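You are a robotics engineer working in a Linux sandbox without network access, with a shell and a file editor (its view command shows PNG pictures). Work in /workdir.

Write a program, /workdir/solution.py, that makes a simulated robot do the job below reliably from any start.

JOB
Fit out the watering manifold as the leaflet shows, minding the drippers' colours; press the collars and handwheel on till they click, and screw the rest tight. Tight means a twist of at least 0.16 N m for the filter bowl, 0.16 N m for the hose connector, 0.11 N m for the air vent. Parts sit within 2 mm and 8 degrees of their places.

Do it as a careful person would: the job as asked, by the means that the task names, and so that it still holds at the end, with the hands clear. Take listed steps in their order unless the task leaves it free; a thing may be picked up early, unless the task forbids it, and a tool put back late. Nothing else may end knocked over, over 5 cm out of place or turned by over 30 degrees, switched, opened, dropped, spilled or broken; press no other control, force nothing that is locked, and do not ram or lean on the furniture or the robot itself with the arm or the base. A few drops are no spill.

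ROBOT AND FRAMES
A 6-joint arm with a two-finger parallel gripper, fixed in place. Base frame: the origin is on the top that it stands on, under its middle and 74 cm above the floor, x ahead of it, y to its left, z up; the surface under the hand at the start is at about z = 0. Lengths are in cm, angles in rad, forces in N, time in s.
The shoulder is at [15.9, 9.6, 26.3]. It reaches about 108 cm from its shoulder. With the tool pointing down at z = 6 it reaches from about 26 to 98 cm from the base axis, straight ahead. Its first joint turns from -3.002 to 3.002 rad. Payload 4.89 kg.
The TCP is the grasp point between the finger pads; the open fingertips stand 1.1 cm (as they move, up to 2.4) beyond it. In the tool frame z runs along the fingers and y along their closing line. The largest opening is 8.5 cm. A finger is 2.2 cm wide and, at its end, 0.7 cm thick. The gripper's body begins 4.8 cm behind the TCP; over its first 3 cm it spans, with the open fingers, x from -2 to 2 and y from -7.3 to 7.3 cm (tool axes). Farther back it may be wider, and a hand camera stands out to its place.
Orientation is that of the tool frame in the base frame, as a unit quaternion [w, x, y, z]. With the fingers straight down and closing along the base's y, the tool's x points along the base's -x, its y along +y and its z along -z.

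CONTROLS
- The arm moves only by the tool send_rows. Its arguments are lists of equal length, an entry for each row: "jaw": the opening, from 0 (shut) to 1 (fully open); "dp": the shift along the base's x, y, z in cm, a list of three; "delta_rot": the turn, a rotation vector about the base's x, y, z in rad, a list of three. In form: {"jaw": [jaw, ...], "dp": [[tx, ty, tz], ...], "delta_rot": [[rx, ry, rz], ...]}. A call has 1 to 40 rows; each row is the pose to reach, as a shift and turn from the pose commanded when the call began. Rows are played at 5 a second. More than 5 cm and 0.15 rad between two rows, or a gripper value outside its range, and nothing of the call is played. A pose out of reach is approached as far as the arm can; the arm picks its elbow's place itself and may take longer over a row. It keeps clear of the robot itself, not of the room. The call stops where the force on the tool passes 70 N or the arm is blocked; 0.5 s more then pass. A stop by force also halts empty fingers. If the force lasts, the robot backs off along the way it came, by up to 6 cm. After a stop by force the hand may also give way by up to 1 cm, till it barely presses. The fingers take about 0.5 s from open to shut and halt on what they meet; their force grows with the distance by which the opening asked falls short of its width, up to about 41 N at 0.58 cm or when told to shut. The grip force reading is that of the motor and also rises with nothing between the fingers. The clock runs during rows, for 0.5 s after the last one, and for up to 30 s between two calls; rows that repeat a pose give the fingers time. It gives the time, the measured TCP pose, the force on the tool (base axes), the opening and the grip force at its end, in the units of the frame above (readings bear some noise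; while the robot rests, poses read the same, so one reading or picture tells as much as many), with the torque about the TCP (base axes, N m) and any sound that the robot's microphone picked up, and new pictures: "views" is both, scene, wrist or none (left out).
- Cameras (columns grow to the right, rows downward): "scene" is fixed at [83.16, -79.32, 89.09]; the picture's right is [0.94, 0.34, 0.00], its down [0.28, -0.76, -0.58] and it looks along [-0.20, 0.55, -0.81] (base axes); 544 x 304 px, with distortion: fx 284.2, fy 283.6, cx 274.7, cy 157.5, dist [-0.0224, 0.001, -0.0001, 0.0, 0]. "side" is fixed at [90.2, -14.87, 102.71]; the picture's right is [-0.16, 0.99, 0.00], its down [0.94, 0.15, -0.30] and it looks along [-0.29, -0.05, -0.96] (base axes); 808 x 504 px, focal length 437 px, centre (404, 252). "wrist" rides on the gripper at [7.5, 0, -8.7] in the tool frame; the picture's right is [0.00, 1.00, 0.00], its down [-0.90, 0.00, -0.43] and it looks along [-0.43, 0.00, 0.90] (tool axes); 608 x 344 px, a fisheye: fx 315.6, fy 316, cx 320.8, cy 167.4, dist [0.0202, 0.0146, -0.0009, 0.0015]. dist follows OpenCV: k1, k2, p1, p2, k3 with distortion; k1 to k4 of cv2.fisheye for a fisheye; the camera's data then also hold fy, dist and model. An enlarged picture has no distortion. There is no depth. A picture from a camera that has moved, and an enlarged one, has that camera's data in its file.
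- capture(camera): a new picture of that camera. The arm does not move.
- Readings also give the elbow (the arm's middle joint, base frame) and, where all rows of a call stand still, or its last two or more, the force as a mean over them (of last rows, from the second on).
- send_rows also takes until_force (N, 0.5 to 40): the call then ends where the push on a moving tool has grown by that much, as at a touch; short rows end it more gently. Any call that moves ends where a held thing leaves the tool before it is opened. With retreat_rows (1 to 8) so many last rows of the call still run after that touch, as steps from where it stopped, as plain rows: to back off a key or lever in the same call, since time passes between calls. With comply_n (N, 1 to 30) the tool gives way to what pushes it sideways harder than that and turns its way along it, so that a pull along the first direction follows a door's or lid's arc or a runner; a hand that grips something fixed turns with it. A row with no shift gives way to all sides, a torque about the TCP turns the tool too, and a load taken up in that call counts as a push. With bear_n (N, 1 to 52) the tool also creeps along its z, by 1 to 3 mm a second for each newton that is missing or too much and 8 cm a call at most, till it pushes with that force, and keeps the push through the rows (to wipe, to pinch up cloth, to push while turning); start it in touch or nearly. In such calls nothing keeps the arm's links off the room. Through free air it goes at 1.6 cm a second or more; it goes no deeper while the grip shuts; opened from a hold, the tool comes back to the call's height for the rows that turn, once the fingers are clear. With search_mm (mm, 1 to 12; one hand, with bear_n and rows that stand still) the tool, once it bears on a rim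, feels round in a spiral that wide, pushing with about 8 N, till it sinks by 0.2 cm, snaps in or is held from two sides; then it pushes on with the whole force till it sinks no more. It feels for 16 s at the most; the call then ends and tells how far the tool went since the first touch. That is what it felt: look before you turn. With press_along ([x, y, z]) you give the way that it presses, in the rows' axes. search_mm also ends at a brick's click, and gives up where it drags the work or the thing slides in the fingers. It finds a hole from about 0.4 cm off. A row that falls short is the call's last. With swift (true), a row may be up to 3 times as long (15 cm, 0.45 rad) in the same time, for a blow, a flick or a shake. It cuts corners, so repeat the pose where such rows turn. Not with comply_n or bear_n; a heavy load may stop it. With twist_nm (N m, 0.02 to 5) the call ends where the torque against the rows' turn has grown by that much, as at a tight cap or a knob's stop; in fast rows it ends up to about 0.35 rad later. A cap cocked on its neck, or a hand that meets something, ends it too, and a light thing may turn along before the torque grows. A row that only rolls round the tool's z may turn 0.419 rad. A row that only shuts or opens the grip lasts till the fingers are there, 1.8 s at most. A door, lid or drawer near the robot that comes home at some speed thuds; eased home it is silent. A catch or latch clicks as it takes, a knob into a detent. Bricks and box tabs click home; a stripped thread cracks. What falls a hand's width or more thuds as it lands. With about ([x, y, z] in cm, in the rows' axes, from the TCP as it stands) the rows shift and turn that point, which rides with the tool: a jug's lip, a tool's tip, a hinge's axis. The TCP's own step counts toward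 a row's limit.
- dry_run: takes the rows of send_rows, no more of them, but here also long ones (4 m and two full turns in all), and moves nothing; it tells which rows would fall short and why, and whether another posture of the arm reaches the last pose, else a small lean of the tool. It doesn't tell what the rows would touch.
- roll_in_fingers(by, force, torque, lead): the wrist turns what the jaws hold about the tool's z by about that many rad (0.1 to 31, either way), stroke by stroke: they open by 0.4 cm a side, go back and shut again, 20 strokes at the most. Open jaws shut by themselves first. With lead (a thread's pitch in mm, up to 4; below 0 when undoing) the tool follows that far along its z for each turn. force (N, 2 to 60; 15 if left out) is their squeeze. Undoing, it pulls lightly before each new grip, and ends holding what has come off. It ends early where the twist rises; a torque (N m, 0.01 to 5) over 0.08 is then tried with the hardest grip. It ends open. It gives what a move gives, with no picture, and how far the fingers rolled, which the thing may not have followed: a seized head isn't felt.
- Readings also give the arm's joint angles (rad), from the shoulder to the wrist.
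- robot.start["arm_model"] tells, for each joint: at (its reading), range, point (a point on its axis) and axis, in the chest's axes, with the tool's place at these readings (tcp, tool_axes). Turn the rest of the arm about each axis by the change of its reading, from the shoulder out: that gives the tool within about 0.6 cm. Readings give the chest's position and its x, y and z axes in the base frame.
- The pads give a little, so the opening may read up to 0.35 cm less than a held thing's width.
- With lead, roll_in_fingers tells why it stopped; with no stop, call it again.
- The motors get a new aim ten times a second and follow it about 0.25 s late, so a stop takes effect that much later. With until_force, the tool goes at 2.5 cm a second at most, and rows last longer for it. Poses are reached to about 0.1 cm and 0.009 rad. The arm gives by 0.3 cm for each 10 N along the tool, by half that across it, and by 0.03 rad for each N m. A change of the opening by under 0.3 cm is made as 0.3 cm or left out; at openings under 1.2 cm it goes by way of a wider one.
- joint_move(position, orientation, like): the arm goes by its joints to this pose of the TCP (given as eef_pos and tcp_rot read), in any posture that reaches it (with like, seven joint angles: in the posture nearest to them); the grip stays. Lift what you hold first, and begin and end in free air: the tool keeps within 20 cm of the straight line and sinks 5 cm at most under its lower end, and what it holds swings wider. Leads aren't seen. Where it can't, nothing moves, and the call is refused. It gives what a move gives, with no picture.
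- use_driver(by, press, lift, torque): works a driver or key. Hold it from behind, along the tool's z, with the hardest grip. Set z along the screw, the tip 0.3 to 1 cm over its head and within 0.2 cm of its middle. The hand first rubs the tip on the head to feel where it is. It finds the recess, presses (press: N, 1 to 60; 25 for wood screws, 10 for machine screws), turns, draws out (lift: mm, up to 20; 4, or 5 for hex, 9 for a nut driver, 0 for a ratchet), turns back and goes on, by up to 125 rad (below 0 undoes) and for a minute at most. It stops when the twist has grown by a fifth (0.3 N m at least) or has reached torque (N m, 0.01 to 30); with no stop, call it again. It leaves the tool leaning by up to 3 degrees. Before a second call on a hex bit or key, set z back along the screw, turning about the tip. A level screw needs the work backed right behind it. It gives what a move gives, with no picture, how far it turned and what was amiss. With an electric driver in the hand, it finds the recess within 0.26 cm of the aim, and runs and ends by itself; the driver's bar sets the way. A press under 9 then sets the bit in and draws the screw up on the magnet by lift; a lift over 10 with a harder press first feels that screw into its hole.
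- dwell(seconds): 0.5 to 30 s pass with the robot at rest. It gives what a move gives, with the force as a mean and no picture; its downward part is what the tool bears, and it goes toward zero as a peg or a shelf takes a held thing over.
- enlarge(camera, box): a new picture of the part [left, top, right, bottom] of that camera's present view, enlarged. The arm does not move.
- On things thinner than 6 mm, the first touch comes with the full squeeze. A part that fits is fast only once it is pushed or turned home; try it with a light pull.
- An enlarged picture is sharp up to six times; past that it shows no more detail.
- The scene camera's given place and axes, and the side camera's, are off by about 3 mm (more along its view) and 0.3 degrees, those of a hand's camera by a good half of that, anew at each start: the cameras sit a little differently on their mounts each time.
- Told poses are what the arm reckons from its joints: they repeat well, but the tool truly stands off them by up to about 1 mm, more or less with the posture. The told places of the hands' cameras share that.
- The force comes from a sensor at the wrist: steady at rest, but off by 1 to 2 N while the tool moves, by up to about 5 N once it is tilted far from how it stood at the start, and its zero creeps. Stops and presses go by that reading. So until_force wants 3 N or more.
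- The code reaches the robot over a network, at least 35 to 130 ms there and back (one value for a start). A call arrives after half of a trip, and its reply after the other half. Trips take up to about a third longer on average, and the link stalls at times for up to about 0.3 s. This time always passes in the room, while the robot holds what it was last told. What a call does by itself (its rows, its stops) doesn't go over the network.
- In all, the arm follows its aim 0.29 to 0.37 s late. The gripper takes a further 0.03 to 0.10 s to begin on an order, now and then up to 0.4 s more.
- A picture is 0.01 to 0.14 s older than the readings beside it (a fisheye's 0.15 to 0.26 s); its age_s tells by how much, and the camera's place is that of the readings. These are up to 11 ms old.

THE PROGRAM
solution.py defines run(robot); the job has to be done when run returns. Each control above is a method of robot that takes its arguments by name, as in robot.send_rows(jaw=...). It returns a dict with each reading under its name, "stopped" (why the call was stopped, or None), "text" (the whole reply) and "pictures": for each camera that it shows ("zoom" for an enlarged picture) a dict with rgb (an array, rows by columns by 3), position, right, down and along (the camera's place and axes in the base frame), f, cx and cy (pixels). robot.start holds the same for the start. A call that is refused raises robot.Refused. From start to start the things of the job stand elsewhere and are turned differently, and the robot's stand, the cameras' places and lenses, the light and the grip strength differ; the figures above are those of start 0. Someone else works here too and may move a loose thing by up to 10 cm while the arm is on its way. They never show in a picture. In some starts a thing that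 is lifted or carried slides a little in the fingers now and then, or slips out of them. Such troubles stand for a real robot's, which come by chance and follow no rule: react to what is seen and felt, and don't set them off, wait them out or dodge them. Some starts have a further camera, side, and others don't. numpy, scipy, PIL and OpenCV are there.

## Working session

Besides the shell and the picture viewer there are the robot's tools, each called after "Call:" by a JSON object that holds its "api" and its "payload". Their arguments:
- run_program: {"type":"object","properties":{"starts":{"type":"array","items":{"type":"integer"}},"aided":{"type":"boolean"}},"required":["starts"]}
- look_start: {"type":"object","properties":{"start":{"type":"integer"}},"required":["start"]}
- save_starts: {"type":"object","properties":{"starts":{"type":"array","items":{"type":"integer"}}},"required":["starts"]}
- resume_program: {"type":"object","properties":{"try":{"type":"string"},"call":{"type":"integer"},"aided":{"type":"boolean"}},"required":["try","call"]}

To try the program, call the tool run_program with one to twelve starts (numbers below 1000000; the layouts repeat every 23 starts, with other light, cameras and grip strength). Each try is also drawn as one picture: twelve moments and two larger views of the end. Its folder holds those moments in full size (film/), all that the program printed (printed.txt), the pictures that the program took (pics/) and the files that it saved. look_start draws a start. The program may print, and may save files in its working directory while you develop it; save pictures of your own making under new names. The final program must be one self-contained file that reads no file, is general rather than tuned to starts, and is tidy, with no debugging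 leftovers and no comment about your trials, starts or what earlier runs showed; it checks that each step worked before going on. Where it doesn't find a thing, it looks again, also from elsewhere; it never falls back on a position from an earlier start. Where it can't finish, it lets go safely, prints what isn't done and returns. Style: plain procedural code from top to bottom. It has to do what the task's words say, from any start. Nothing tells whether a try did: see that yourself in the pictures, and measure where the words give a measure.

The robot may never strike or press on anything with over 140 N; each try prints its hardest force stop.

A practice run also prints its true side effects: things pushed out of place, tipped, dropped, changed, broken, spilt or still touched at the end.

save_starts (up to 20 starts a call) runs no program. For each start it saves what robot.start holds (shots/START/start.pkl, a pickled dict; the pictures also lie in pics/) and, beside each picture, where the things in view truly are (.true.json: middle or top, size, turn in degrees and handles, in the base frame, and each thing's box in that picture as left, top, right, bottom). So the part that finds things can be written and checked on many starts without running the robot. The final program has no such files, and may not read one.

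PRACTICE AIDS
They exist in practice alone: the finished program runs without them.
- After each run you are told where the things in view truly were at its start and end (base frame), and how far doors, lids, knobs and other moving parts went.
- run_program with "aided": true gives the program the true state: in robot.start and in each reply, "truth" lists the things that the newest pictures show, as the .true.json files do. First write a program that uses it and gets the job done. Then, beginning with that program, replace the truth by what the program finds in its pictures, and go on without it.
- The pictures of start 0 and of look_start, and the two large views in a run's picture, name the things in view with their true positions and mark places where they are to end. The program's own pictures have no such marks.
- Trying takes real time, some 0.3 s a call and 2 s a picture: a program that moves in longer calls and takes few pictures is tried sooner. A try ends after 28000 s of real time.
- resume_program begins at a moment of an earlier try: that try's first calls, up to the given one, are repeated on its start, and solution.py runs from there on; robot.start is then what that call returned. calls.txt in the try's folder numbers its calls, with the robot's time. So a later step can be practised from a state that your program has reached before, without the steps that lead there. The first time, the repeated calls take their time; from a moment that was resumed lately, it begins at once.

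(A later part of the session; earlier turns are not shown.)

```bash
cd /workdir && cat src/d_arm.py
```

```text
# ---------------------------------------------------------------------------------------------
# The arm's kinematics and the room that it needs

def turns(axis, angles):
    cross, angles = np.cross(LEVEL, axis), np.asarray(angles, float)[..., None, None]
    return LEVEL + np.sin(angles) * cross + (1 - np.cos(angles)) * cross @ cross


def spun(rotations, vectors):
    return (rotations @ np.asarray(vectors, float)[..., None])[..., 0]


def hand_rotations(headings, tilts):
    """The hand pointing down with its camera looking along the heading, then tilted that way."""
    return turns(UP, headings) @ turns([0, -1, 0], tilts) @ np.diag([-1.0, 1, -1])


def heading_grid(tilts, count=24):
    """All pairs of these tilts and of evenly spread headings."""
    return (a.ravel() for a in np.meshgrid(np.linspace(-np.pi, np.pi, count, endpoint=False), tilts))


def link_poses(joints):
    """How each link has moved from its place at zero, and last the hand's pose."""
    rotation, origin, poses = LEVEL, np.zeros(3), []
    for k, (axis, point) in enumerate(zip(JOINT_AXES, JOINT_POINTS)):
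        step = turns(axis, joints[..., k])
        origin = origin + spun(rotation, point - step @ point)
        rotation = rotation @ step
        poses.append((rotation, origin))
    return poses + [(rotation @ TOOL_AT_ZERO[0], origin + rotation @ TOOL_AT_ZERO[1])]


def joints_for(rotations, points, wrist, slack=0.0):
    """Joint angles for poses of the hand, NaN where out of reach. wrist is 1, or -1 for the flipped
    posture that reaches closer to the base."""
    centre = points - 24.2 * rotations[..., 2] - JOINT_POINTS[0]
    with np.errstate(invalid='ignore', divide='ignore'):
        base = np.arctan2(centre[..., 1], centre[..., 0]) - np.arcsin(13.4 / np.hypot(centre[..., 0], centre[..., 1]))
        centre, rotations = spun(turns(UP, -base), centre), turns(UP, -base) @ rotations
        swing = wrist * np.arccos(rotations[..., 1, 2])
        pitch = np.arctan2(-rotations[..., 0, 2], -rotations[..., 2, 2]) + np.pi * (wrist < 0)
        out, high = centre[..., 0] - 10 * np.cos(pitch), centre[..., 2] + 10 * np.sin(pitch)
        elbow = np.arccos((out ** 2 + high ** 2 - 42.5 ** 2 - 39.2 ** 2) / (2 * 42.5 * 39.2))
        shoulder = np.arctan2(out, high) - np.arctan2(39.2 * np.sin(elbow), 42.5 + 39.2 * np.cos(elbow))
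        rest = turns([1, 0, 0], swing) @ turns([0, -1, 0], pitch) @ rotations @ TOOL_AT_ZERO[0].T
        joints = np.stack([wrap(base), shoulder, elbow, shoulder + elbow - pitch, swing,
                           np.arctan2(rest[..., 0, 2], rest[..., 0, 0])], -1)
    within = ((joints > JOINT_LIMITS[0] - slack) & (joints < JOINT_LIMITS[1] + slack)).all(-1, keepdims=True)
    return np.where(within, joints, np.nan)


def beads(start, end, radius, count):
    """A row of balls, each as x, y, z and radius."""
    return np.c_[np.linspace(start, end, count), np.full(count, radius)]


def hand_balls(gap):
    """Balls that enclose the fingers, the gripper's body and the camera, in the tool frame."""
    inner, tip = gap / 2, tip_length(gap)
    finger = [beads((-1.1, inner + y, tip - z), (1.1, inner + y, tip - z), 0, 3)
              for y, z in ((0, 0), (.7, 0), (.75, 2), (0, 3.8))]
    finger += [beads((x, inner + .7, tip - 5.1), (x, 1.3, -8), .8, 3) for x in (-1.25, 1.25)]
    finger += [beads((0, inner + .65, tip - 1.6), (0, inner + .9, tip - 3.4), .75, 2),
               beads((-.7, inner + 2.1, tip - 5), (.7, inner + 2.1, tip - 5), 1.3, 2),
               beads((0, 4.6 + gap / 9, -8.2), (0, 2, -7), 2.3, 2)]
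    finger = np.vstack(finger)
    return np.vstack([finger, finger * [1, -1, 1, 1], beads((0, 0, -11), (0, 0, -19), 4.6, 3),
                      beads((-4.3, -1, -10.5), (-4.3, 1, -10.5), 2.3, 2), beads((7.9, 0, -10.4), (5, 0, -12), 3, 2)])


def part_balls(shape, pose):
    height, radius = height_of(shape), radius_of(shape)
    ends = to_world(pose, [(0, 0, min(radius, height) / 2), (0, 0, height - min(radius, height) / 2)])
    return beads(*ends, 1.12 * radius, 3)


def block(pose, low, high, radius=0.0):
    """An obstacle: a box in this frame, widened in x and y by a radius."""
    low, high = np.array(low, float), np.array(high, float)
    return pose[0], to_world(pose, (low + high) / 2), (high - low) / 2, radius


def pillar(pose, radius, height):
    return block(pose, (0, 0, 0), (0, 0, height), radius)


def envelope(shape):
    """A few cylinders, as radius and height, that together enclose a solid."""
    steps = []
    for r, z in SHAPES[shape][0][::-1]:
        if steps and r < steps[-1][0] + 0.22:
            steps[-1][0] = max(steps[-1][0], r)
        else:
            steps.append([r, z])
    return steps


def distances(points, blocks):
    """How far each point is from the nearest of these obstacles."""
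    nearest = np.full(points.shape[:-1], np.inf)
    for rotation, middle, half, radius in blocks:
        out = np.abs((points - middle) @ rotation) - half
        side = np.linalg.norm(np.maximum(out[..., :2], 0), axis=-1) + np.minimum(out[..., :2].max(-1), 0) - radius
        nearest = np.minimum(nearest, np.where((side > 0) & (out[..., 2] > 0), np.hypot(side, out[..., 2]),
                                               np.maximum(side, out[..., 2])))
    return nearest


def large_obstacles(job):
    """The robot's own stand and the leaflet, each with some room to spare."""
    base = standing((0, 0))
    blocks = [block(base, (-12, -21.5, 7), (15.5, 13.5, 11.2), 0.5), pillar(standing((0, -2)), 11.5, 8),
              pillar(standing((6, 0)), 8.5, 34), pillar(standing((-8.5, -16.7)), 3.5, 120)]
    if job.leaflet is not None:
        sheet = compose(job.leaflet, (turn([-LEAFLET[2], 0, 0]), LEAFLET[3] * UP))
        blocks.append(block(sheet, (-LEAFLET[0], 0, -1), (LEAFLET[0], 18, LEAFLET[1] + 0.5), 0.5))
    return blocks


def manifold_obstacles(job):
    """The manifold with its base, its clips and what has been fitted to it."""
    blocks = [block(job.manifold, (-BOARD[0], -BOARD[1], 0), BOARD)]
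    blocks += [block(job.manifold, (x - 0.4, y - 1.7, 0), (x + 0.4, y + 1.7, 2.4)) for x, y in CLIPS]
    return blocks + [pillar(pose, *step) for shape, pose in manifold_solids(job) for step in envelope(shape)]


def obstacles(job, but=None):
    """Everything that is known to stand on the table, but for one loose part."""
    blocks = large_obstacles(job) + [pillar(standing(xy), RACK[2], RACK[1]) for xy in job.rack]
    blocks += [pillar(part.pose, radius_of(part.shape), height_of(part.shape)) for part in job.loose if part is not but]
    return blocks if job.manifold is None else blocks + manifold_obstacles(job)


def clearance(joints, balls, blocks):
    """The least distance from the arm and the hand's balls to the obstacles and to the upper arm."""
    links = link_poses(joints)

    def placed(link, group):
        return group[:, :3] @ np.swapaxes(links[link][0], -1, -2) + links[link][1][..., None, :]
    groups = [(6, balls), (2, beads((6, 1, 68.8), (6, 15.8, 68.8), 6, 4)), (2, beads((6, .7, 74), (6, .7, 104), 5, 6)),
              (3, beads((6, -1.3, 108), (6, 12.7, 108), 5, 4)), (4, beads((5, 13.4, 108), (17, 13.4, 108), 5, 3)),
              (4, beads((16, 11.4, 108), (16, 15.4, 108), 5, 2))]
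    points = np.concatenate([placed(*group) for group in groups], -2)
    radii = np.concatenate([group[:, 3] for _, group in groups])
    room = np.minimum(distances(points, blocks), points[..., 2]) - radii
    upper = np.vstack([beads((6, 13.8, 26.3), (6, 13.8, 68.8), 7.2, 9), beads((6, 4, 26.3), (6, 15.8, 26.3), 7.8, 3)])
    apart = np.linalg.norm(points[..., None, :] - placed(1, upper)[..., None, :, :], axis=-1) - upper[:, 3]
    inner = np.arange(len(radii)) < len(balls)
    return np.minimum(room.min(-1), (apart.min(-1) - radii)[..., inner].min(-1))


def carried_balls(job):
    balls = hand_balls(job.gap)
    return balls if job.held is None else np.vstack([balls, part_balls(job.held.shape, job.held.pose)])


def ranked(job, rotations, stops, costs, balls, blocks, margin, wrists=(1, -1)):
    """The best of many ways to hold the hand: each is a rotation and a few points that it must reach.
    Gives the index of each and its joint angles at the first point. wrists are the preferred postures."""
    options = []
    for wrist in (1, -1):
        joints = joints_for(np.repeat(rotations[:, None], stops.shape[1], 1), stops, wrist)
        index = np.flatnonzero(np.isfinite(joints).all((1, 2)) & np.isfinite(costs))
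        index = index[clearance(joints[index, -1], balls, blocks) > margin]
        room = clearance(joints[index], balls, blocks).min(1)
        first = joints[index, 0]
        total = (costs[index] + 0.12 * np.abs(first - job.joints).sum(1) + 2.5 * (wrist * job.joints[4] < 0)
                 + 6 * (wrist not in wrists) + 1.5 * np.maximum(margin + 0.8 - room, 0))
        options += [(c, k, q) for c, k, q, r in zip(total, index, first, room) if r > margin]
    return [option[1:] for option in sorted(options, key=lambda option: option[0])]


def between(start, end, step=0.06):
    return np.linspace(start, end, 2 + int(np.abs(end - start).max() / step))


def straight(joints, way):
    """The joint angles along a straight shift of the hand."""
    rotation, point = link_poses(joints)[-1]
    shares = np.linspace(0, 1, 1 + int(np.ceil(np.linalg.norm(way) / 1.5)))[:, None]
    path = joints_for(np.tile(rotation, (len(shares), 1, 1)), point + shares * way, np.sign(joints[4]), 0.04)
    path[0] = joints
    return path


def exits(joints, balls, blocks):
    """Straight paths that come no closer to anything, each with the room at its end: upward, and
    aslant or a little closer where that does not lead into the open."""
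    here, found = clearance(joints, balls, blocks), []
    ways = [UP] + [unit(yawed(k * np.pi / 4) @ [1, 0, slope]) for slope in (2, 0.5) for k in range(8)]
    for least, way in ((min(here - closer, 1.0), way) for closer in (0.15, 0.5) for way in ways):
        for length in (0, 2, 4, 7, 10, 14, 19, 25):
            path = straight(joints, length * way)
            rooms = clearance(path, balls, blocks)
            if not rooms.min() > least:
                break
            if rooms[-1] > 0.6:
                found.append((path, rooms[-1]))
        if any(room > 2 for _, room in found):
            break
    return found[:3] + found[3:][-8:]


def stations(joints, heights, radii):
    """Joint angles with the hand upright above the table, with the base turned about as in joints."""
    found = []
    for swivel in (0, -0.4, 0.4, -0.9, 0.9):
        for height in heights:
            for radius in radii:
                point = JOINT_POINTS[0] * [1, 1, 0] + yawed(joints[0] + swivel) @ [radius, 13.4, height]
                station = joints_for(hand_rotations(joints[0] + swivel + np.pi / 2, 0), point, np.sign(joints[4]))
                found.append(np.r_[station[:5], joints[5]])
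    return [station for station in found if np.isfinite(station).all()]


def route(start, goal, balls, blocks):
    """A free path of joint angles: up, across and down again, by way of a station if need be."""
    def free(a, b, margin):
        return clearance(between(a, b, 0.03), balls, blocks).min() > margin
    ups, downs = exits(start, balls, blocks), exits(goal, balls, blocks)
    for margin in (2.0, 0.6):
        tops, feet = ([path for path, room in paths if room > margin] for paths in (ups, downs))
        for up, down in sorted(((a, b) for a in tops for b in feet), key=lambda p: len(p[0]) + len(p[1])):
            if free(up[-1], down[-1], margin):
                return np.vstack([up, between(up[-1], down[-1]), down[::-1]])
        for via in [s for q in (start, goal, (start + goal) / 2) for s in stations(q, (22, 36), (32, 48))]:
            up = next((path for path in tops if free(path[-1], via, margin)), None)
            down = up is not None and next((path for path in feet if free(via, path[-1], margin)), False)
            if down is not False:
                return np.vstack([up, between(up[-1], via), between(via, down[-1]), down[::-1]])
    return None


# ---------------------------------------------------------------------------------------------
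# Moving

def note(job, reply):
    """Keep the readings of a reply."""
    if 'pop' in str(reply.get('heard')):
        job.popped.append(min(job.hand[1], np.array(reply['eef_pos'], float), key=lambda point: point[2]))
    quaternion = unit(np.array(reply['tcp_rot'], float))
    cross = np.cross(LEVEL, quaternion[1:])
    job.hand = (LEVEL + 2 * quaternion[0] * cross + 2 * cross @ cross, np.array(reply['eef_pos'], float))
    job.joints = np.delete(reply['joint angles'], 2)
    job.gap, job.squeeze = reply['finger_gap'], reply['gripper_force']
    job.heard += str(reply.get('heard') or '')
    if reply.get('heard'): log('      heard', reply['heard'], reply['time_s'])  #dbg
    if reply.get('stopped') and 'by as much as' not in reply['stopped'] and 'twist at' not in reply['stopped']: log('      stopped', reply['stopped'], reply['time_s'], job.hand[1])  #dbg
    job.force = np.array(reply.get('mean force') or reply['wrist_force'], float)
    return reply


def send(job, shifts, rotations=None, **options):
    """Play rows of shifts and turns from the present pose, with the opening last asked."""
    rotations = np.zeros((len(shifts), 3)) if rotations is None else rotations
    return note(job, job.robot.send_rows(jaw=[job.opening / FULL_OPENING] * len(shifts),
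                                         dp=np.asarray(shifts, float).tolist(),
                                         delta_rot=np.asarray(rotations, float).tolist(), **options))


def shift(job, by, step=2.0, rest=1, **options):
    """Move the hand in a straight line, by at most step in each row, and rest there for some rows."""
    count = max(1, int(np.ceil(np.linalg.norm(by) / step)))
    return send(job, np.minimum(np.arange(1, count + rest + 1) / count, 1)[:, None] * by, **options)


def set_opening(job, opening):
    job.opening = min(opening, FULL_OPENING)
    return shift(job, np.zeros(3), rest=2)


def settle(job, pose, tolerance=0.03):
    """Bring the hand to a pose that is close by, and correct it until it is there."""
    for _ in range(5):
        by, rotation = pose[1] - job.hand[1], turn_vector(pose[0] @ job.hand[0].T)
        if np.linalg.norm(by) < tolerance and np.linalg.norm(rotation) < 0.2 * tolerance:
            return
        count = int(max(np.linalg.norm(by) / 2, np.linalg.norm(rotation) / 0.1)) + 1
        shares = np.minimum(np.arange(1, count + 2) / count, 1)[:, None]
        if send(job, shares * by, shares * rotation)['stopped']:
            break
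    if np.linalg.norm(pose[1] - job.hand[1]) > tolerance + 0.2:
        raise Setback('the hand does not get to its place')


def rows_along(path):
    """The hand's poses along a path of joint angles, as far apart as a row may be."""
    rotations, points = link_poses(np.vstack([between(a, b, 0.008) for a, b in zip(path, path[1:])]))[-1]
    cosines = (np.einsum('nij,nij->n', rotations[1:], rotations[:-1]) - 1) / 2
    lengths = np.maximum(np.linalg.norm(np.diff(points, axis=0), axis=1) / 3.6, np.arccos(np.minimum(cosines, 1)) / 0.125)
    covered = np.r_[0, np.cumsum(lengths)]
    marks = np.linspace(0, covered[-1], 2 + int(covered[-1]))[1:]
    return [(rotations[k], points[k]) for k in np.searchsorted(covered, marks - 1e-9)]


def turns_from_hand(job, poses):
    """The turns from the hand's present pose to these poses, as rotation vectors without jumps."""
    vectors = [np.zeros(3)]
    for rotation, _ in poses:
        vector = turn_vector(rotation @ job.hand[0].T)
        vectors.append(min(vector, vector - 2 * np.pi * unit(vector), key=lambda v: np.linalg.norm(v - vectors[-1])))
    return np.array(vectors[1:])


def in_reach(job, poses):
    """Whether the robot itself finds that it can pass through these poses."""
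    poses = [poses[k] for k in np.unique(np.linspace(0, len(poses) - 1, 40).round().astype(int))]
    try:
        reply = job.robot.dry_run(jaw=[job.opening / FULL_OPENING] * len(poses),
                                  dp=[(point - job.hand[1]).tolist() for _, point in poses],
                                  delta_rot=turns_from_hand(job, poses).tolist())
    except job.robot.Refused as refusal:
        log('dry refused', refusal)  #dbg
        return False
    if 'fall short' in reply['text']: log('dry', job.joints, poses[-1][1], len(poses), reply['text'][-330:])  #dbg
    return 'fall short' not in reply['text']


def is_holding(job):
    return job.gap > 0.5 and job.squeeze > 1.5


def check_hold(job):
    if job.held is not None and not is_holding(job):
        part, job.held = job.held, None
        job.lost = job.hand[1] * [1, 1, 0]
        raise Setback(f'the {part.kind} has left the fingers')


def follow(job, poses):
    poses = poses + poses[-1:]
    while poses:
        rotations = turns_from_hand(job, poses[:40])
        count = np.argmax(np.r_[np.linalg.norm(rotations, axis=1) > 2.8, True])
        reply = send(job, [point - job.hand[1] for _, point in poses[:count]], rotations[:count])
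        check_hold(job)
        if reply['stopped'] or np.linalg.norm(job.hand[1] - poses[count - 1][1]) > 1.2:
            raise Setback(f"the arm has stopped on its way: {reply['stopped']}")
        poses = poses[count:]


def travel(job, goal, onward=()):
    """Go to these joint angles along a free path, if there is one and if the poses that are to follow
    are in reach too. Tells whether the arm went."""
    if goal[4] * job.joints[4] < 0:
        flip_wrist(job)
    path = route(job.joints, goal, carried_balls(job), obstacles(job))
    if path is None or not in_reach(job, rows_along(path) + list(onward)):
        return False
    follow(job, rows_along(path))
    return True


def flip_wrist(job):
    """Change between the two postures of the wrist, high above the table."""
    balls, blocks, wrist = carried_balls(job), obstacles(job), np.sign(job.joints[4])
    for start in stations(job.joints * [1, 1, 1, 1, 1, 0], (25, 22), (30, 36, 42)):
        point = link_poses(start)[-1][1]
        end = np.r_[joints_for(hand_rotations(start[0] + np.pi / 2, 0), point, -wrist)[:5], 0]
        shares = np.linspace(0, 1, 41)[:, None]
        path = start + shares * (end - start) - 0.25 * np.sin(np.pi * shares) * [0, 1, 0, 0, 0, 0]
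        if clearance(path, balls, blocks).min() > 2 and travel(job, start) and in_reach(job, rows_along(path)):
            follow(job, rows_along(path))
            if job.joints[4] * wrist < 0:
                return
    raise Setback('the wrist cannot change its posture')


def go_best(job, rotations, stops, costs, balls, blocks, margin, wrists=(1, -1)):
    """Travel to the first point of the best way that proves feasible. Gives its index, or None."""
    for index, joints in ranked(job, rotations, stops, costs, balls, blocks, margin, wrists)[:25]:
        if travel(job, joints, [(rotations[index], point) for point in stops[index, 1:]]):
            return index
    return None


# ---------------------------------------------------------------------------------------------
# Looking

def look(job):
    """A new view of the hand's camera."""
    reply = job.robot.capture(camera='wrist')
    view = make_view(reply['pictures']['wrist'], job.hand, job.gap)
    remount(view, job.mount)
    return view


def look_closely(job, view, point, radius):
    """An enlarged view of what lies within a radius of this point."""
    half = np.clip(radius * pixels_per_cm(view, point), 50, 165)
    middle = np.clip(project(view, point), half, np.array(view.size) - half)
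    reply = job.robot.enlarge(camera='wrist', box=np.r_[middle - half, middle + half].astype(int).tolist())
    close = make_view(reply['pictures']['zoom'], job.hand, job.gap)
    remount(close, job.mount)
    close.wood = view.wood
    return close


def look_at(job, point, distance, heading=None, tilt=0.0, wrists=(1, -1)):
    """Take the camera to where it sees this point from that far, with this heading and tilt if it can."""
    headings, tilts = heading_grid((0, 0.25, -0.25, 0.5, -0.5, 0.75, -0.75))
    rotations = hand_rotations(headings, tilts)
    eyes = point - distance * rotations @ unit(np.array([-0.36, 0, 1]))
    costs = 2.5 * np.abs(tilts - tilt) + (0 if heading is None else 1.5 * np.abs(wrap(headings - heading)))
    sight = np.linspace(eyes, np.tile(point, (len(eyes), 1)), 20)[:-2]
    costs += 5 * (distances(sight, large_obstacles(job)).min(0) < 0.5)
    stops = (eyes - rotations @ CAMERA_AT)[:, None]
    balls = np.vstack([carried_balls(job), hand_balls(FULL_OPENING)])
    if go_best(job, rotations, stops, costs, balls, obstacles(job), 2, wrists) is None:
        raise Setback('the camera cannot get to its place')
    if job.held is None and job.opening < FULL_OPENING:
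        set_opening(job, FULL_OPENING)
    return look(job)
```

```bash
cd /workdir && sed -n 1,400p src/e_job.py
```

```text
# ---------------------------------------------------------------------------------------------
# Getting to know the table

def yaw_of(pose):
    return np.arctan2(pose[0][1, 0], pose[0][0, 0])


def find_manifold(job):
    """Find the manifold and the leaflet behind it, from the fixed cameras and then from above."""
    views = [make_view(picture) for name, picture in job.robot.start['pictures'].items() if name != 'wrist']
    found = [spot_manifold(view, (45, 0), 60) + (view,) for view in views]
    pose, quality, view = max(found, key=lambda f: f[1])
    guesses = [pose[1]] * (quality > 0.3) + [(60 * np.cos(a), 60 * np.sin(a), 0) for a in (0, -0.6, 0.6, -1.2, 1.2)]
    for k, guess in enumerate(guesses):
        heading = yaw_of(pose) + np.pi / 2 if k == 0 and quality > 0.3 else np.arctan2(guess[1], guess[0])
        view = look_at(job, guess + 6 * yawed(heading)[:, 0], 50, heading, wrists=(1,))
        seen, fitness = spot_manifold(view, guess, 30)
        if fitness > 0.35:
            job.manifold = seen
            job.leaflet, fitness = spot_leaflet(view, seen)
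            log('found', seen[1], yaw_of(seen), job.leaflet[1], fitness)  #dbg
            return
    raise Setback('the manifold is nowhere to be seen')


def calibrate_camera(job):
    """Measure the manifold from all sides, which also tells how the camera sits on the hand."""
    views, yaw = [], yaw_of(job.manifold)
    for x, side in ((-4, 0.1), (-3, 1.1), (3, 2.0), (4, 3.0)):
        views.append(look_at(job, to_world(job.manifold, (x, 0, 4)), 24, yaw + side))
    job.manifold, change = calibrate(views, fit_manifold(views[1], job.manifold)[0], manifold_model())
    job.mount = job.mount + change
    log('calibrated', job.manifold[1], yaw_of(job.manifold), job.mount)  #dbg


def missing(job, kind):
    return sum(part.kind == kind for part in job.loose) < job.wanted[kind]


def forget(job, point, reach):
    job.loose = [part for part in job.loose if np.linalg.norm(middle_of(part.shape, part.pose) - point) > reach]


def remember(job, part):
    forget(job, middle_of(part.shape, part.pose), 1.8)
    job.loose.append(part)


def standing_parts(job, view, kinds, middle, span):
    """What looks like upright parts of these kinds, beside the manifold; the best first."""
    hidden = large_obstacles(job) + [block(job.manifold, (-BOARD[0], -BOARD[1], 0), BOARD[:2] + (3.4,))]
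    hidden += [pillar(pose, radius_of(shape), height_of(shape)) for shape, pose in manifold_solids(job)]
    return sorted((part for kind in kinds for part in spot(view, kind, middle, span, hidden)), key=lambda p: -p.merit)


def is_new(job, part):
    return all(np.linalg.norm((middle_of(p.shape, p.pose) - part.pose[1])[:2]) > 2 for p in job.loose)


def take_stock(job, close, middle):
    """Add the upright parts that a close view shows to the list. Where that makes one too many, a
    neighbour has been moved, and is struck off. Tells whether there were new ones."""
    news = False
    for part in standing_parts(job, close, [kind for kind in KINDS if job.wanted[kind]], middle, 14):
        if part.merit > SURE and is_new(job, part):
            near = [p for p in job.loose if p.kind == part.kind and np.linalg.norm(p.pose[1] - part.pose[1]) < 12]
            if near and not missing(job, part.kind):
                gone = min(near, key=lambda p: shifted(close, p.kind, p.pose, (0.5, 0.5, 0)).merit)
                forget(job, middle_of(gone.shape, gone.pose), 0.1)
            remember(job, part)
            (job.rack if part.shape == 'dripper' else job.spots).append(part.pose[1] * [1, 1, 0])
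            news = True
    return news


def scan(job, view, middle):
    """Look closely wherever a view hints at an upright part that is still missing."""
    hints = standing_parts(job, view, [kind for kind in KINDS if missing(job, kind)], middle, 36)
    for _ in range(5):
        hints = [hint for hint in hints if hint.merit > 0.42 and missing(job, hint.kind) and is_new(job, hint)]
        if not hints:
            return
        places = np.array([middle_of(hint.shape, hint.pose) for hint in hints])
        near = places[np.linalg.norm(places - places[0], axis=1) < 12]
        middle = places[0] + np.clip(near.mean(0) - places[0], -4, 4)
        take_stock(job, look_closely(job, view, middle, 10), middle)
        hints = [hint for hint, place in zip(hints, places) if np.linalg.norm(place - middle) > 7]


def examine(job, kind, point, *guesses):
    """Look at a place from three sides. Gives the part of this kind that lies there, or None."""
    heading = yaw_of(job.hand) + np.pi
    views = [look_closely(job, look_at(job, point, 25, heading + 2.1 * k, 0.25), point, 7) for k in range(3)]
    part = locate(job, views, kind, point, guesses)
    log('  examined', kind, middle_of(part.shape, part.pose), 'lean', round(lean_of(part.pose), 2), round(part.merit, 2), to_local(job.manifold, middle_of(part.shape, part.pose)))  #dbg
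    return part if part.merit > 0.5 else None


def scan_for_fallen(job, view, middle, kind):
    """Look closely wherever a part that has fallen may lie in a view: at its colour, and between the pipes."""
    shape, image = KINDS[kind][0], likeness(view, kind).copy()
    for other, pose in manifold_solids(job) + [(part.shape, part.pose) for part in job.loose]:
        cv2.fillConvexPoly(image, cv2.convexHull(project(view, to_world(pose, 1.1 * skin(other))).astype(np.int32)), 0)
    places = colour_patches(view, image, shape, middle, 26, 1.4, large_obstacles(job))[:12]
    places = sorted(places, key=lambda place: np.linalg.norm(place - middle))[:5]
    nooks = to_world(job.manifold, [STEPS[len(job.fitted)][1] + (4,)] + [(x, 0.3, 2) for x in (-9.5, -4, 1.5, 7)])
    places += [nook for nook in nooks[in_sight(view, nooks)] if np.linalg.norm(nook - middle) < 18]
    hints = [locate(job, [look_closely(job, view, place, 7)], kind, place) for place in places]
    log('  suspects', [round(float(hint.merit), 2) for hint in hints])  #dbg
    tried = []
    for hint in sorted(hints, key=lambda p: -p.merit):
        place = middle_of(shape, hint.pose)
        if hint.merit > 0.55 and len(tried) < 3 and all(np.linalg.norm((place - other)[:2]) > 2 for other in tried):
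            tried.append(place)
            part = examine(job, kind, place, hint.pose)
            if part is not None:
                return remember(job, part)


def survey(job, kind=None):
    """Look the table over, from ever more places, until all the parts are known, or all of one kind."""
    around = [(26, 0), (-30, 2), (-30, -10), (-36, 16), (28, 14), (26, -14), (0, -14), (0, 4), (-45, 0), (42, 0)]
    places = list(to_world(job.manifold, [xy + (0,) for xy in around]))
    if job.lost is not None:
        places = [job.lost] * 2 + sorted(places, key=lambda place: np.linalg.norm(place - job.lost))
    for k, point in enumerate(places):
        if not any(missing(job, other) for other in KINDS if kind in (None, other)):
            break
        try:
            view = look_at(job, point, 40, yaw_of(job.hand) if k == 1 and job.lost is not None else None)
            scan(job, view, point)
            if kind is not None and missing(job, kind):
                scan_for_fallen(job, view, point, kind)
        except Setback as setback:
            log('survey', point, setback)  #dbg
            continue
    job.lost = None


# ---------------------------------------------------------------------------------------------
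# Taking a part

def upright_grip(shape):
    """The pose of a part in the hand when it is held as it should be."""
    height, depth, width = GRIPS[shape]
    return np.diag([-1.0, 1, -1]), UP * (tip_length(width) - depth + height)


def most_tilt(shape):
    """How far the hand can be tilted while it holds a part upright on the table."""
    return 1.35 if height_of(shape) >= 5 else 1.0


def slanting_grasps(part):
    """Ways to take a part in any attitude: the hand's rotations, its TCP's places, and what each way costs.

    For each rotation the pads are laid where they hold the longest stretch of the part, and so that
    they will not reach below its foot once it is upright. For tight places there are further ways, with
    the fingertips less deep or nearer to one end."""
    shape, axis, height = part.shape, part.pose[0][:, 2], height_of(part.shape)
    headings, tilts = heading_grid([t for t in 0.16 * np.arange(-8, 9) if abs(t) < most_tilt(shape)], 72)
    rotations = hand_rotations(headings + np.arctan2(axis[1], axis[0]), tilts)
    ax, ay, az = (axis @ rotations).T[..., None]
    crooked, slant = np.abs(ay) > 0.2, np.arccos(np.clip(-az, -1, 1))
    rightable = ~crooked & (slant < most_tilt(shape) - 0.03)
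    level, aside, depth = (a.ravel() for a in np.meshgrid(np.linspace(0.1, 0.9, 9) * height, np.linspace(-0.75, 0.75, 7),
                                                          (0.2, 0.3, 0.4, 0.55, 0.8, 1.2)))
    lowest = part.pose[1][2] + level * axis[2] - 1.1 * np.abs(np.sin(tilts))[:, None] \
        - aside * rotations[:, 2, :1] + depth * rotations[:, 2, 2:]
    deepest = level - aside * ax - 1.1 * np.abs(ax) + depth * az
    zs, profile = np.linspace(0, height, 29), np.array(SHAPES[shape][0])
    radii = np.interp(zs, profile[:, 1] + 1e-6 * np.arange(len(profile)), profile[:, 0])
    along = zs - level[:, None]
    beside, beyond = np.abs(aside[:, None] + along * ax[..., None]) - 1.1, along * az[..., None] - depth[:, None]
    widest = np.sqrt(np.maximum(radii ** 2 - np.maximum(beside, 0) ** 2 - np.maximum(beyond, 0) ** 2, 0).max(-1))
    on_pad = np.maximum(beside, beyond) < -0.14
    hold = np.where(crooked, 1.2 * on_pad.mean(-1), (on_pad & (radii > widest[..., None] - 0.1)).sum(-1) * zs[1])
    merits = (np.minimum(hold, 1.2) + 0.1 * widest - 0.15 * np.abs(aside) - 0.1 * np.abs(depth - 0.6)
              - 0.06 * np.abs(level - np.where(crooked, height / 2, GRIPS[shape][0])))
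    merits[(hold < 0.3) | (rightable & (deepest < 0.2 + 0.7 * (shape == 'dripper')))] = -np.inf
    stretches = [level > 0] + [crooked | (np.abs(level / height - share) < 0.15) for share in (0.2, 0.5, 0.8)]
    floors = (0, BOARD[2], RACK[1] + 0.2, max(middle_of(shape, part.pose)[2] - 0.8, 0))
    choices = [np.where(stretch & (lowest > floor + 0.2), merits, -np.inf) for stretch in stretches for floor in floors]
    k, best = np.unique([(n, row.argmax()) for choice in choices for n, row in enumerate(choice) if row.max() > -np.inf], axis=0).T
    across = ay[k, 0] * (height / 2 - level[best])
    points = part.pose[1] + level[best, None] * axis - spun(rotations[k], np.c_[aside[best], -across, 2.35 - depth[best]])
    costs = 3 * np.maximum(slant[k, 0], np.abs(tilts[k])) + 6 * np.abs(ay[k, 0]) + 2 * (1.4 - merits[k, best]) + 8 * ~rightable[k, 0]
    return rotations[k], points, np.where(crooked[k, 0], 40 + 3 * np.abs(tilts[k]) - 5 * merits[k, best], costs)


def rolled_grasps(part):
    """Ways to take a tall upright part by its top with the hand both tilted and rolled, which gets it
    past things at the end of its reach: rotations, places and costs."""
    tilted = hand_rotations(*heading_grid(np.outer((1, -1), np.linspace(0.35, 0.75, 5)).ravel(), 72))
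    rotations = np.vstack([tilted @ yawed(roll) for roll in (0.6, 1.0, -0.6, -1.0)])
    skew = rotations[:, 2, 1]
    points = part.pose[1] + (height_of(part.shape) - 1.9) * UP - spun(rotations, np.c_[0 * skew, 0.6 * skew, 0.8 + 0 * skew])
    return rotations, points, 5 * np.abs(skew)


def grasps(part):
    """Groups of ways to take a part, the better first: the opening, and the hand's rotations, its places
    on the way in, and the costs."""
    shape, width = part.shape, 2 * radius_of(part.shape)
    backs = np.array([[STAND_OFF], [3], [1.2], [0]])
    if lean_of(part.pose) < 0.1:
        for count, spare in ((24, 1.8), (72, 1.1)):
            rotations, points = upright_ways(upright_grip(shape), part.pose[1] + backs * UP, 0, count)
            yield GRIPS[shape][2] + spare, (rotations, points, np.zeros(count))
    rotations, points, costs = slanting_grasps(part)
    stops = points[:, None] - backs * rotations[:, None, :, 2]
    for low, high, opening in ((-1, 8, width + 1.4), (-1, 8, width + 0.7), (8, 25, width + 1.2), (8, 25, width + 0.4),
                               (25, 50, size_of(shape) + 1.0), (25, 50, size_of(shape) + 0.2)):
        chosen = (costs >= low) & (costs < high)
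        if opening <= FULL_OPENING:
            yield opening, (rotations[chosen], stops[chosen], costs[chosen])
    if lean_of(part.pose) < 0.1 and height_of(shape) >= 5:
        rotations, points, costs = rolled_grasps(part)
        yield width + 2.3, (rotations, points[:, None] - backs * rotations[:, None, :, 2], costs)


def approach(job, part, wrists, margin):
    """Bring the open hand to a part, but not by a way that has failed before. Gives the pose in which
    to take it, or None if there is no way."""
    for opening, (rotations, stops, costs) in grasps(part):
        for rotation, point in job.failed:
            alike = np.einsum('nij,ij->n', rotations, rotation) > 2.9
            costs = np.where(alike & (np.linalg.norm(stops[:, -1] - point, axis=1) < 1.2), np.inf, costs)
        if opening < job.opening - 0.5:
            set_opening(job, opening)
        index = go_best(job, rotations, stops, costs, hand_balls(opening), obstacles(job, but=part), margin, wrists)
        if index is not None:
            set_opening(job, opening)
            log('  approach', round(costs[index], 1), round(opening, 1), margin)  #dbg
            return rotations[index], stops[index, -1]
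    return None


def ways_out(job, part):
    """The shifts that would bring a part, past all else, to where it can be taken."""
    blocks, body = obstacles(job, but=part), to_world(part.pose, skin(part.shape)) + 0.2 * UP
    for way in (length * job.manifold[0] @ yawed(k * np.pi / 4)[:, 0] for length in (2.5, 5, 8) for k in range(8)):
        moved = Record(shape=part.shape, pose=(part.pose[0], part.pose[1] + way))
        if distances(body + np.linspace(0.25 * way, way, 6)[:, None], blocks).min() > -0.15 and \
                any(ranked(job, *ways, hand_balls(opening), blocks, 0.2) for opening, ways in grasps(moved)):
            yield way


def drag(job, part):
    """Draw a part that cannot be taken where it lies into the open, under the shut fingertips.
    Tells whether there was a way to."""
    middle, body = middle_of(part.shape, part.pose), to_world(part.pose, skin(part.shape))
    top = np.r_[middle[:2], body[:, 2].max()]
    rotations = np.repeat(hand_rotations(*heading_grid((0, 0.25, -0.25))), 3, 0)
    aside = np.tile([0, -0.7, 0.7], 72)
    points = top - spun(rotations, np.c_[aside, 0 * aside, 0 * aside + tip_length(0)])
    set_opening(job, 0)
    for way in ways_out(job, part):
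        stops = points[:, None] + [3 * UP, 0 * UP, way / 2, way]
        index = go_best(job, rotations, stops, np.abs(aside), hand_balls(0), obstacles(job, but=part), 0.05)
        if index is not None:
            log('  drag', way)  #dbg
            if shift(job, -3.8 * UP, 0.2, until_force=4)['stopped']:
                shift(job, -0.15 * UP)
                shift(job, way, 0.4, until_force=12)
            shift(job, 4 * UP, 1.0)
            forget(job, middle, 1.0)
            job.lost = (middle + way) * [1, 1, 0]
            return True
    return False


def find_again(job, part):
    """Look closely at a part before it is taken. Gives how far it is from where it was thought to be,
    or None where things are not as they were."""
    middle = middle_of(part.shape, part.pose)
    close = look_closely(job, look(job), middle, 10)
    news = take_stock(job, close, middle)
    forget(job, middle, 0.1)
    screens = solids_near(job, middle)
    seen, other = (shifted(close, part.kind, pose, (0.7, 0.7, 0), screens) for pose in (part.pose, flipped(part.shape, part.pose)))
    log('  again', round(seen.merit, 2), round(other.merit, 2), seen.pose[1] - part.pose[1], news)  #dbg
    if seen.merit < 0.5 or (other.merit > seen.merit and part.shape not in REVERSIBLE and lean_of(part.pose) < 0.1):
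        job.lost = middle * [1, 1, 0]
        if max(seen.merit, other.merit) > 0.4 and not news:
            seen = examine(job, part.kind, middle, part.pose)
            job.loose += [seen] * (seen is not None)
        return None
    remember(job, seen)
    return None if news else seen.pose[1] - part.pose[1]


def lift(job, part):
    """Lift a part that has been gripped; from between the fittings gently, and round what overhangs it."""
    body = to_world(part.pose, skin(part.shape))
    blocks, height = manifold_obstacles(job), 5.8 - body[:, 2].min()
    if (lean_of(part.pose) < 0.1 and height < 2.2) or distances(body, blocks).min() > 0.5:
        return shift(job, 2.2 * UP, 0.8)
    balls = hand_balls(job.gap)
    points, radii = np.vstack([body, to_world(job.hand, balls[:, :3])]), np.r_[0 * body[:, 0], balls[:, 3] - 0.3]
    rises = np.linspace(0.5, max(height, 2.2), 12)[:, None, None] * UP
    sides = [length * yawed(k * np.pi / 6)[:, 0] for length in (0, 0.4, 0.8) for k in range(12)]
    side = max(sides, key=lambda s: min((distances(points + s + rises, blocks) - radii).min(), 0.25) - 0.1 * np.linalg.norm(s))
    log('  lift', side, height)  #dbg
    shift(job, side + 0.5 * UP, 0.3, until_force=7)
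    return shift(job, rises[-1, 0] - 0.5 * UP, 0.4, until_force=10)


def grip(job, part, pose):
    """Go down round a part, close the fingers and lift it. The pose counts as failed until that is done."""
    shape, middle, back = part.shape, middle_of(part.shape, part.pose), STAND_OFF * pose[0][:, 2]
    settle(job, (pose[0], pose[1] - back), 0.06)
    reply = shift(job, pose[1] - job.hand[1], 0.5, until_force=6)
    forget(job, middle, 1.0)
    job.failed.append(pose)
    if reply['stopped'] and np.linalg.norm(pose[1] - job.hand[1]) > 0.3:
        shift(job, pose[1] - back - job.hand[1], 1.0)
        job.lost = middle * [1, 1, 0]
        raise Setback(f'the fingers have met something beside the {part.kind}')
    if not reply['stopped']:
        settle(job, pose, 0.06)
    in_hand, opening = relative(job.hand, part.pose), job.opening
    set_opening(job, SEAL_SQUEEZED if shape == 'filter seal' else 0)
    log('  gripped', part.kind, part.pose[1], 'gap', job.gap, job.squeeze, job.force, 'tilt', round(np.pi - lean_of(job.hand), 2), 'axis', in_hand[0][:, 2], job.joints[4])  #dbg
    if not is_holding(job):
        set_opening(job, opening)
        shift(job, -back, 1.0)
        job.lost = middle * [1, 1, 0]
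        raise Setback(f'the fingers have not closed on the {part.kind}')
    job.held = as_held(job, part, in_hand, opening)
    lift(job, part)
    log('  lifted', job.gap, job.held.pose[1], round(in_hand_tilt(job.held.pose), 2), job.held.square, job.held.tries)  #dbg
    check_hold(job)
    job.failed.pop()


def as_held(job, part, in_hand, opening):
    """How a part lies in the fingers once they have closed on it and, as a rule, turned it square to them."""
    shape, axis, attitude = part.shape, in_hand[0][:, 2], job.hand[0]
    square = abs(axis[1]) < 0.21
    if square or (abs(axis[1]) < 0.75 and job.gap < 2 * radius_of(shape)):
        level = to_local(in_hand, (tip_length(job.gap) - 0.8) * UP)[2]
        pivot, axis = to_world(in_hand, level * UP) * [1, 0, 1], unit(axis * [1, 0, 1])
        in_hand = pointing(shape, pivot + (height_of(shape) / 2 - level) * axis, axis)
        attitude = attitude if square or lean_of(part.pose) > 0.1 else hand_rotations(0, in_hand_tilt(in_hand))
    as_usual = shape == 'dripper' or np.linalg.norm(in_hand[1] - upright_grip(shape)[1]) < 0.25
    good = square and as_usual and (shape == 'filter seal' or abs(job.gap - GRIPS[shape][2] + 0.1) < 0.3)
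    return Record(kind=part.kind, shape=shape, pose=in_hand, square=square, attitude=attitude,
                  release=GRIPS[shape][2] + 0.9 if good else opening, tries=0 if good else MOST_TRIES)


def held_pose(job):
    return compose(job.hand, job.held.pose)


def foot_height(job):
    return held_pose(job)[1][2]


def let_go(job):
    """Open the fingers and draw the hand back."""
    held, job.held = job.held, None
    set_opening(job, held.release)
    top = to_world(held.pose, height_of(held.shape) * UP)[2]
    shift(job, -max(tip_length(job.gap) - top + 2.8, 4) * job.hand[0][:, 2], 1.0)


def in_hand_tilt(in_hand):
    """How far the hand has to be tilted for a part that it holds to stand upright."""
    return np.arctan2(-in_hand[0][0, 2], -in_hand[0][2, 2])


def upright_ways(in_hand, feet, yaw, count=24):
    """Ways to hold a part upright with its foot at each of these points: the hand's rotations and places."""
    rotations = hand_rotations(np.linspace(-np.pi, np.pi, count, endpoint=False) + yaw, in_hand_tilt(in_hand))
    return rotations, np.asarray(feet) - (rotations @ in_hand[1])[:, None]


def can_be_fitted(held):
    """Whether a part is held well enough to be fitted; a thread needs it on the hand's axis."""
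    tilt = abs(in_hand_tilt(held.pose))
    if held.shape in TIGHT:
        return held.tries < MOST_TRIES and tilt < 0.06 and abs(held.pose[1][0]) < 0.2
    return held.tries < MOST_TRIES and tilt < (most_tilt(held.shape) if held.shape == 'dripper' else 0.12)


def free_spots(job, shape):
    """Free places, among those where parts have stood, that are easy to reach from all sides; the best first."""
    known = np.array(job.spots + job.rack + [job.manifold[1]])
    spots = np.unique(np.round((known + known[:, None]).reshape(-1, 3) / 6), axis=0) * 3
    room = np.min([distances(spots + z * UP, obstacles(job)) for z in (0.5, 8)], axis=0) - radius_of(shape)
    reach = np.linalg.norm(spots - JOINT_POINTS[0] * [1, 1, 0], axis=1)
    costs = np.maximum(9 - room, 0) + 0.5 * np.maximum(np.abs(reach - 56) - 14, 0) + 0.03 * np.linalg.norm(spots - job.hand[1], axis=1)
    return spots[room > 1.5][np.argsort(costs[room > 1.5])]


def resting_attitudes(held):
    """Rotations of the hand in which a held part could rest on the table: standing, lying, upside down,
```

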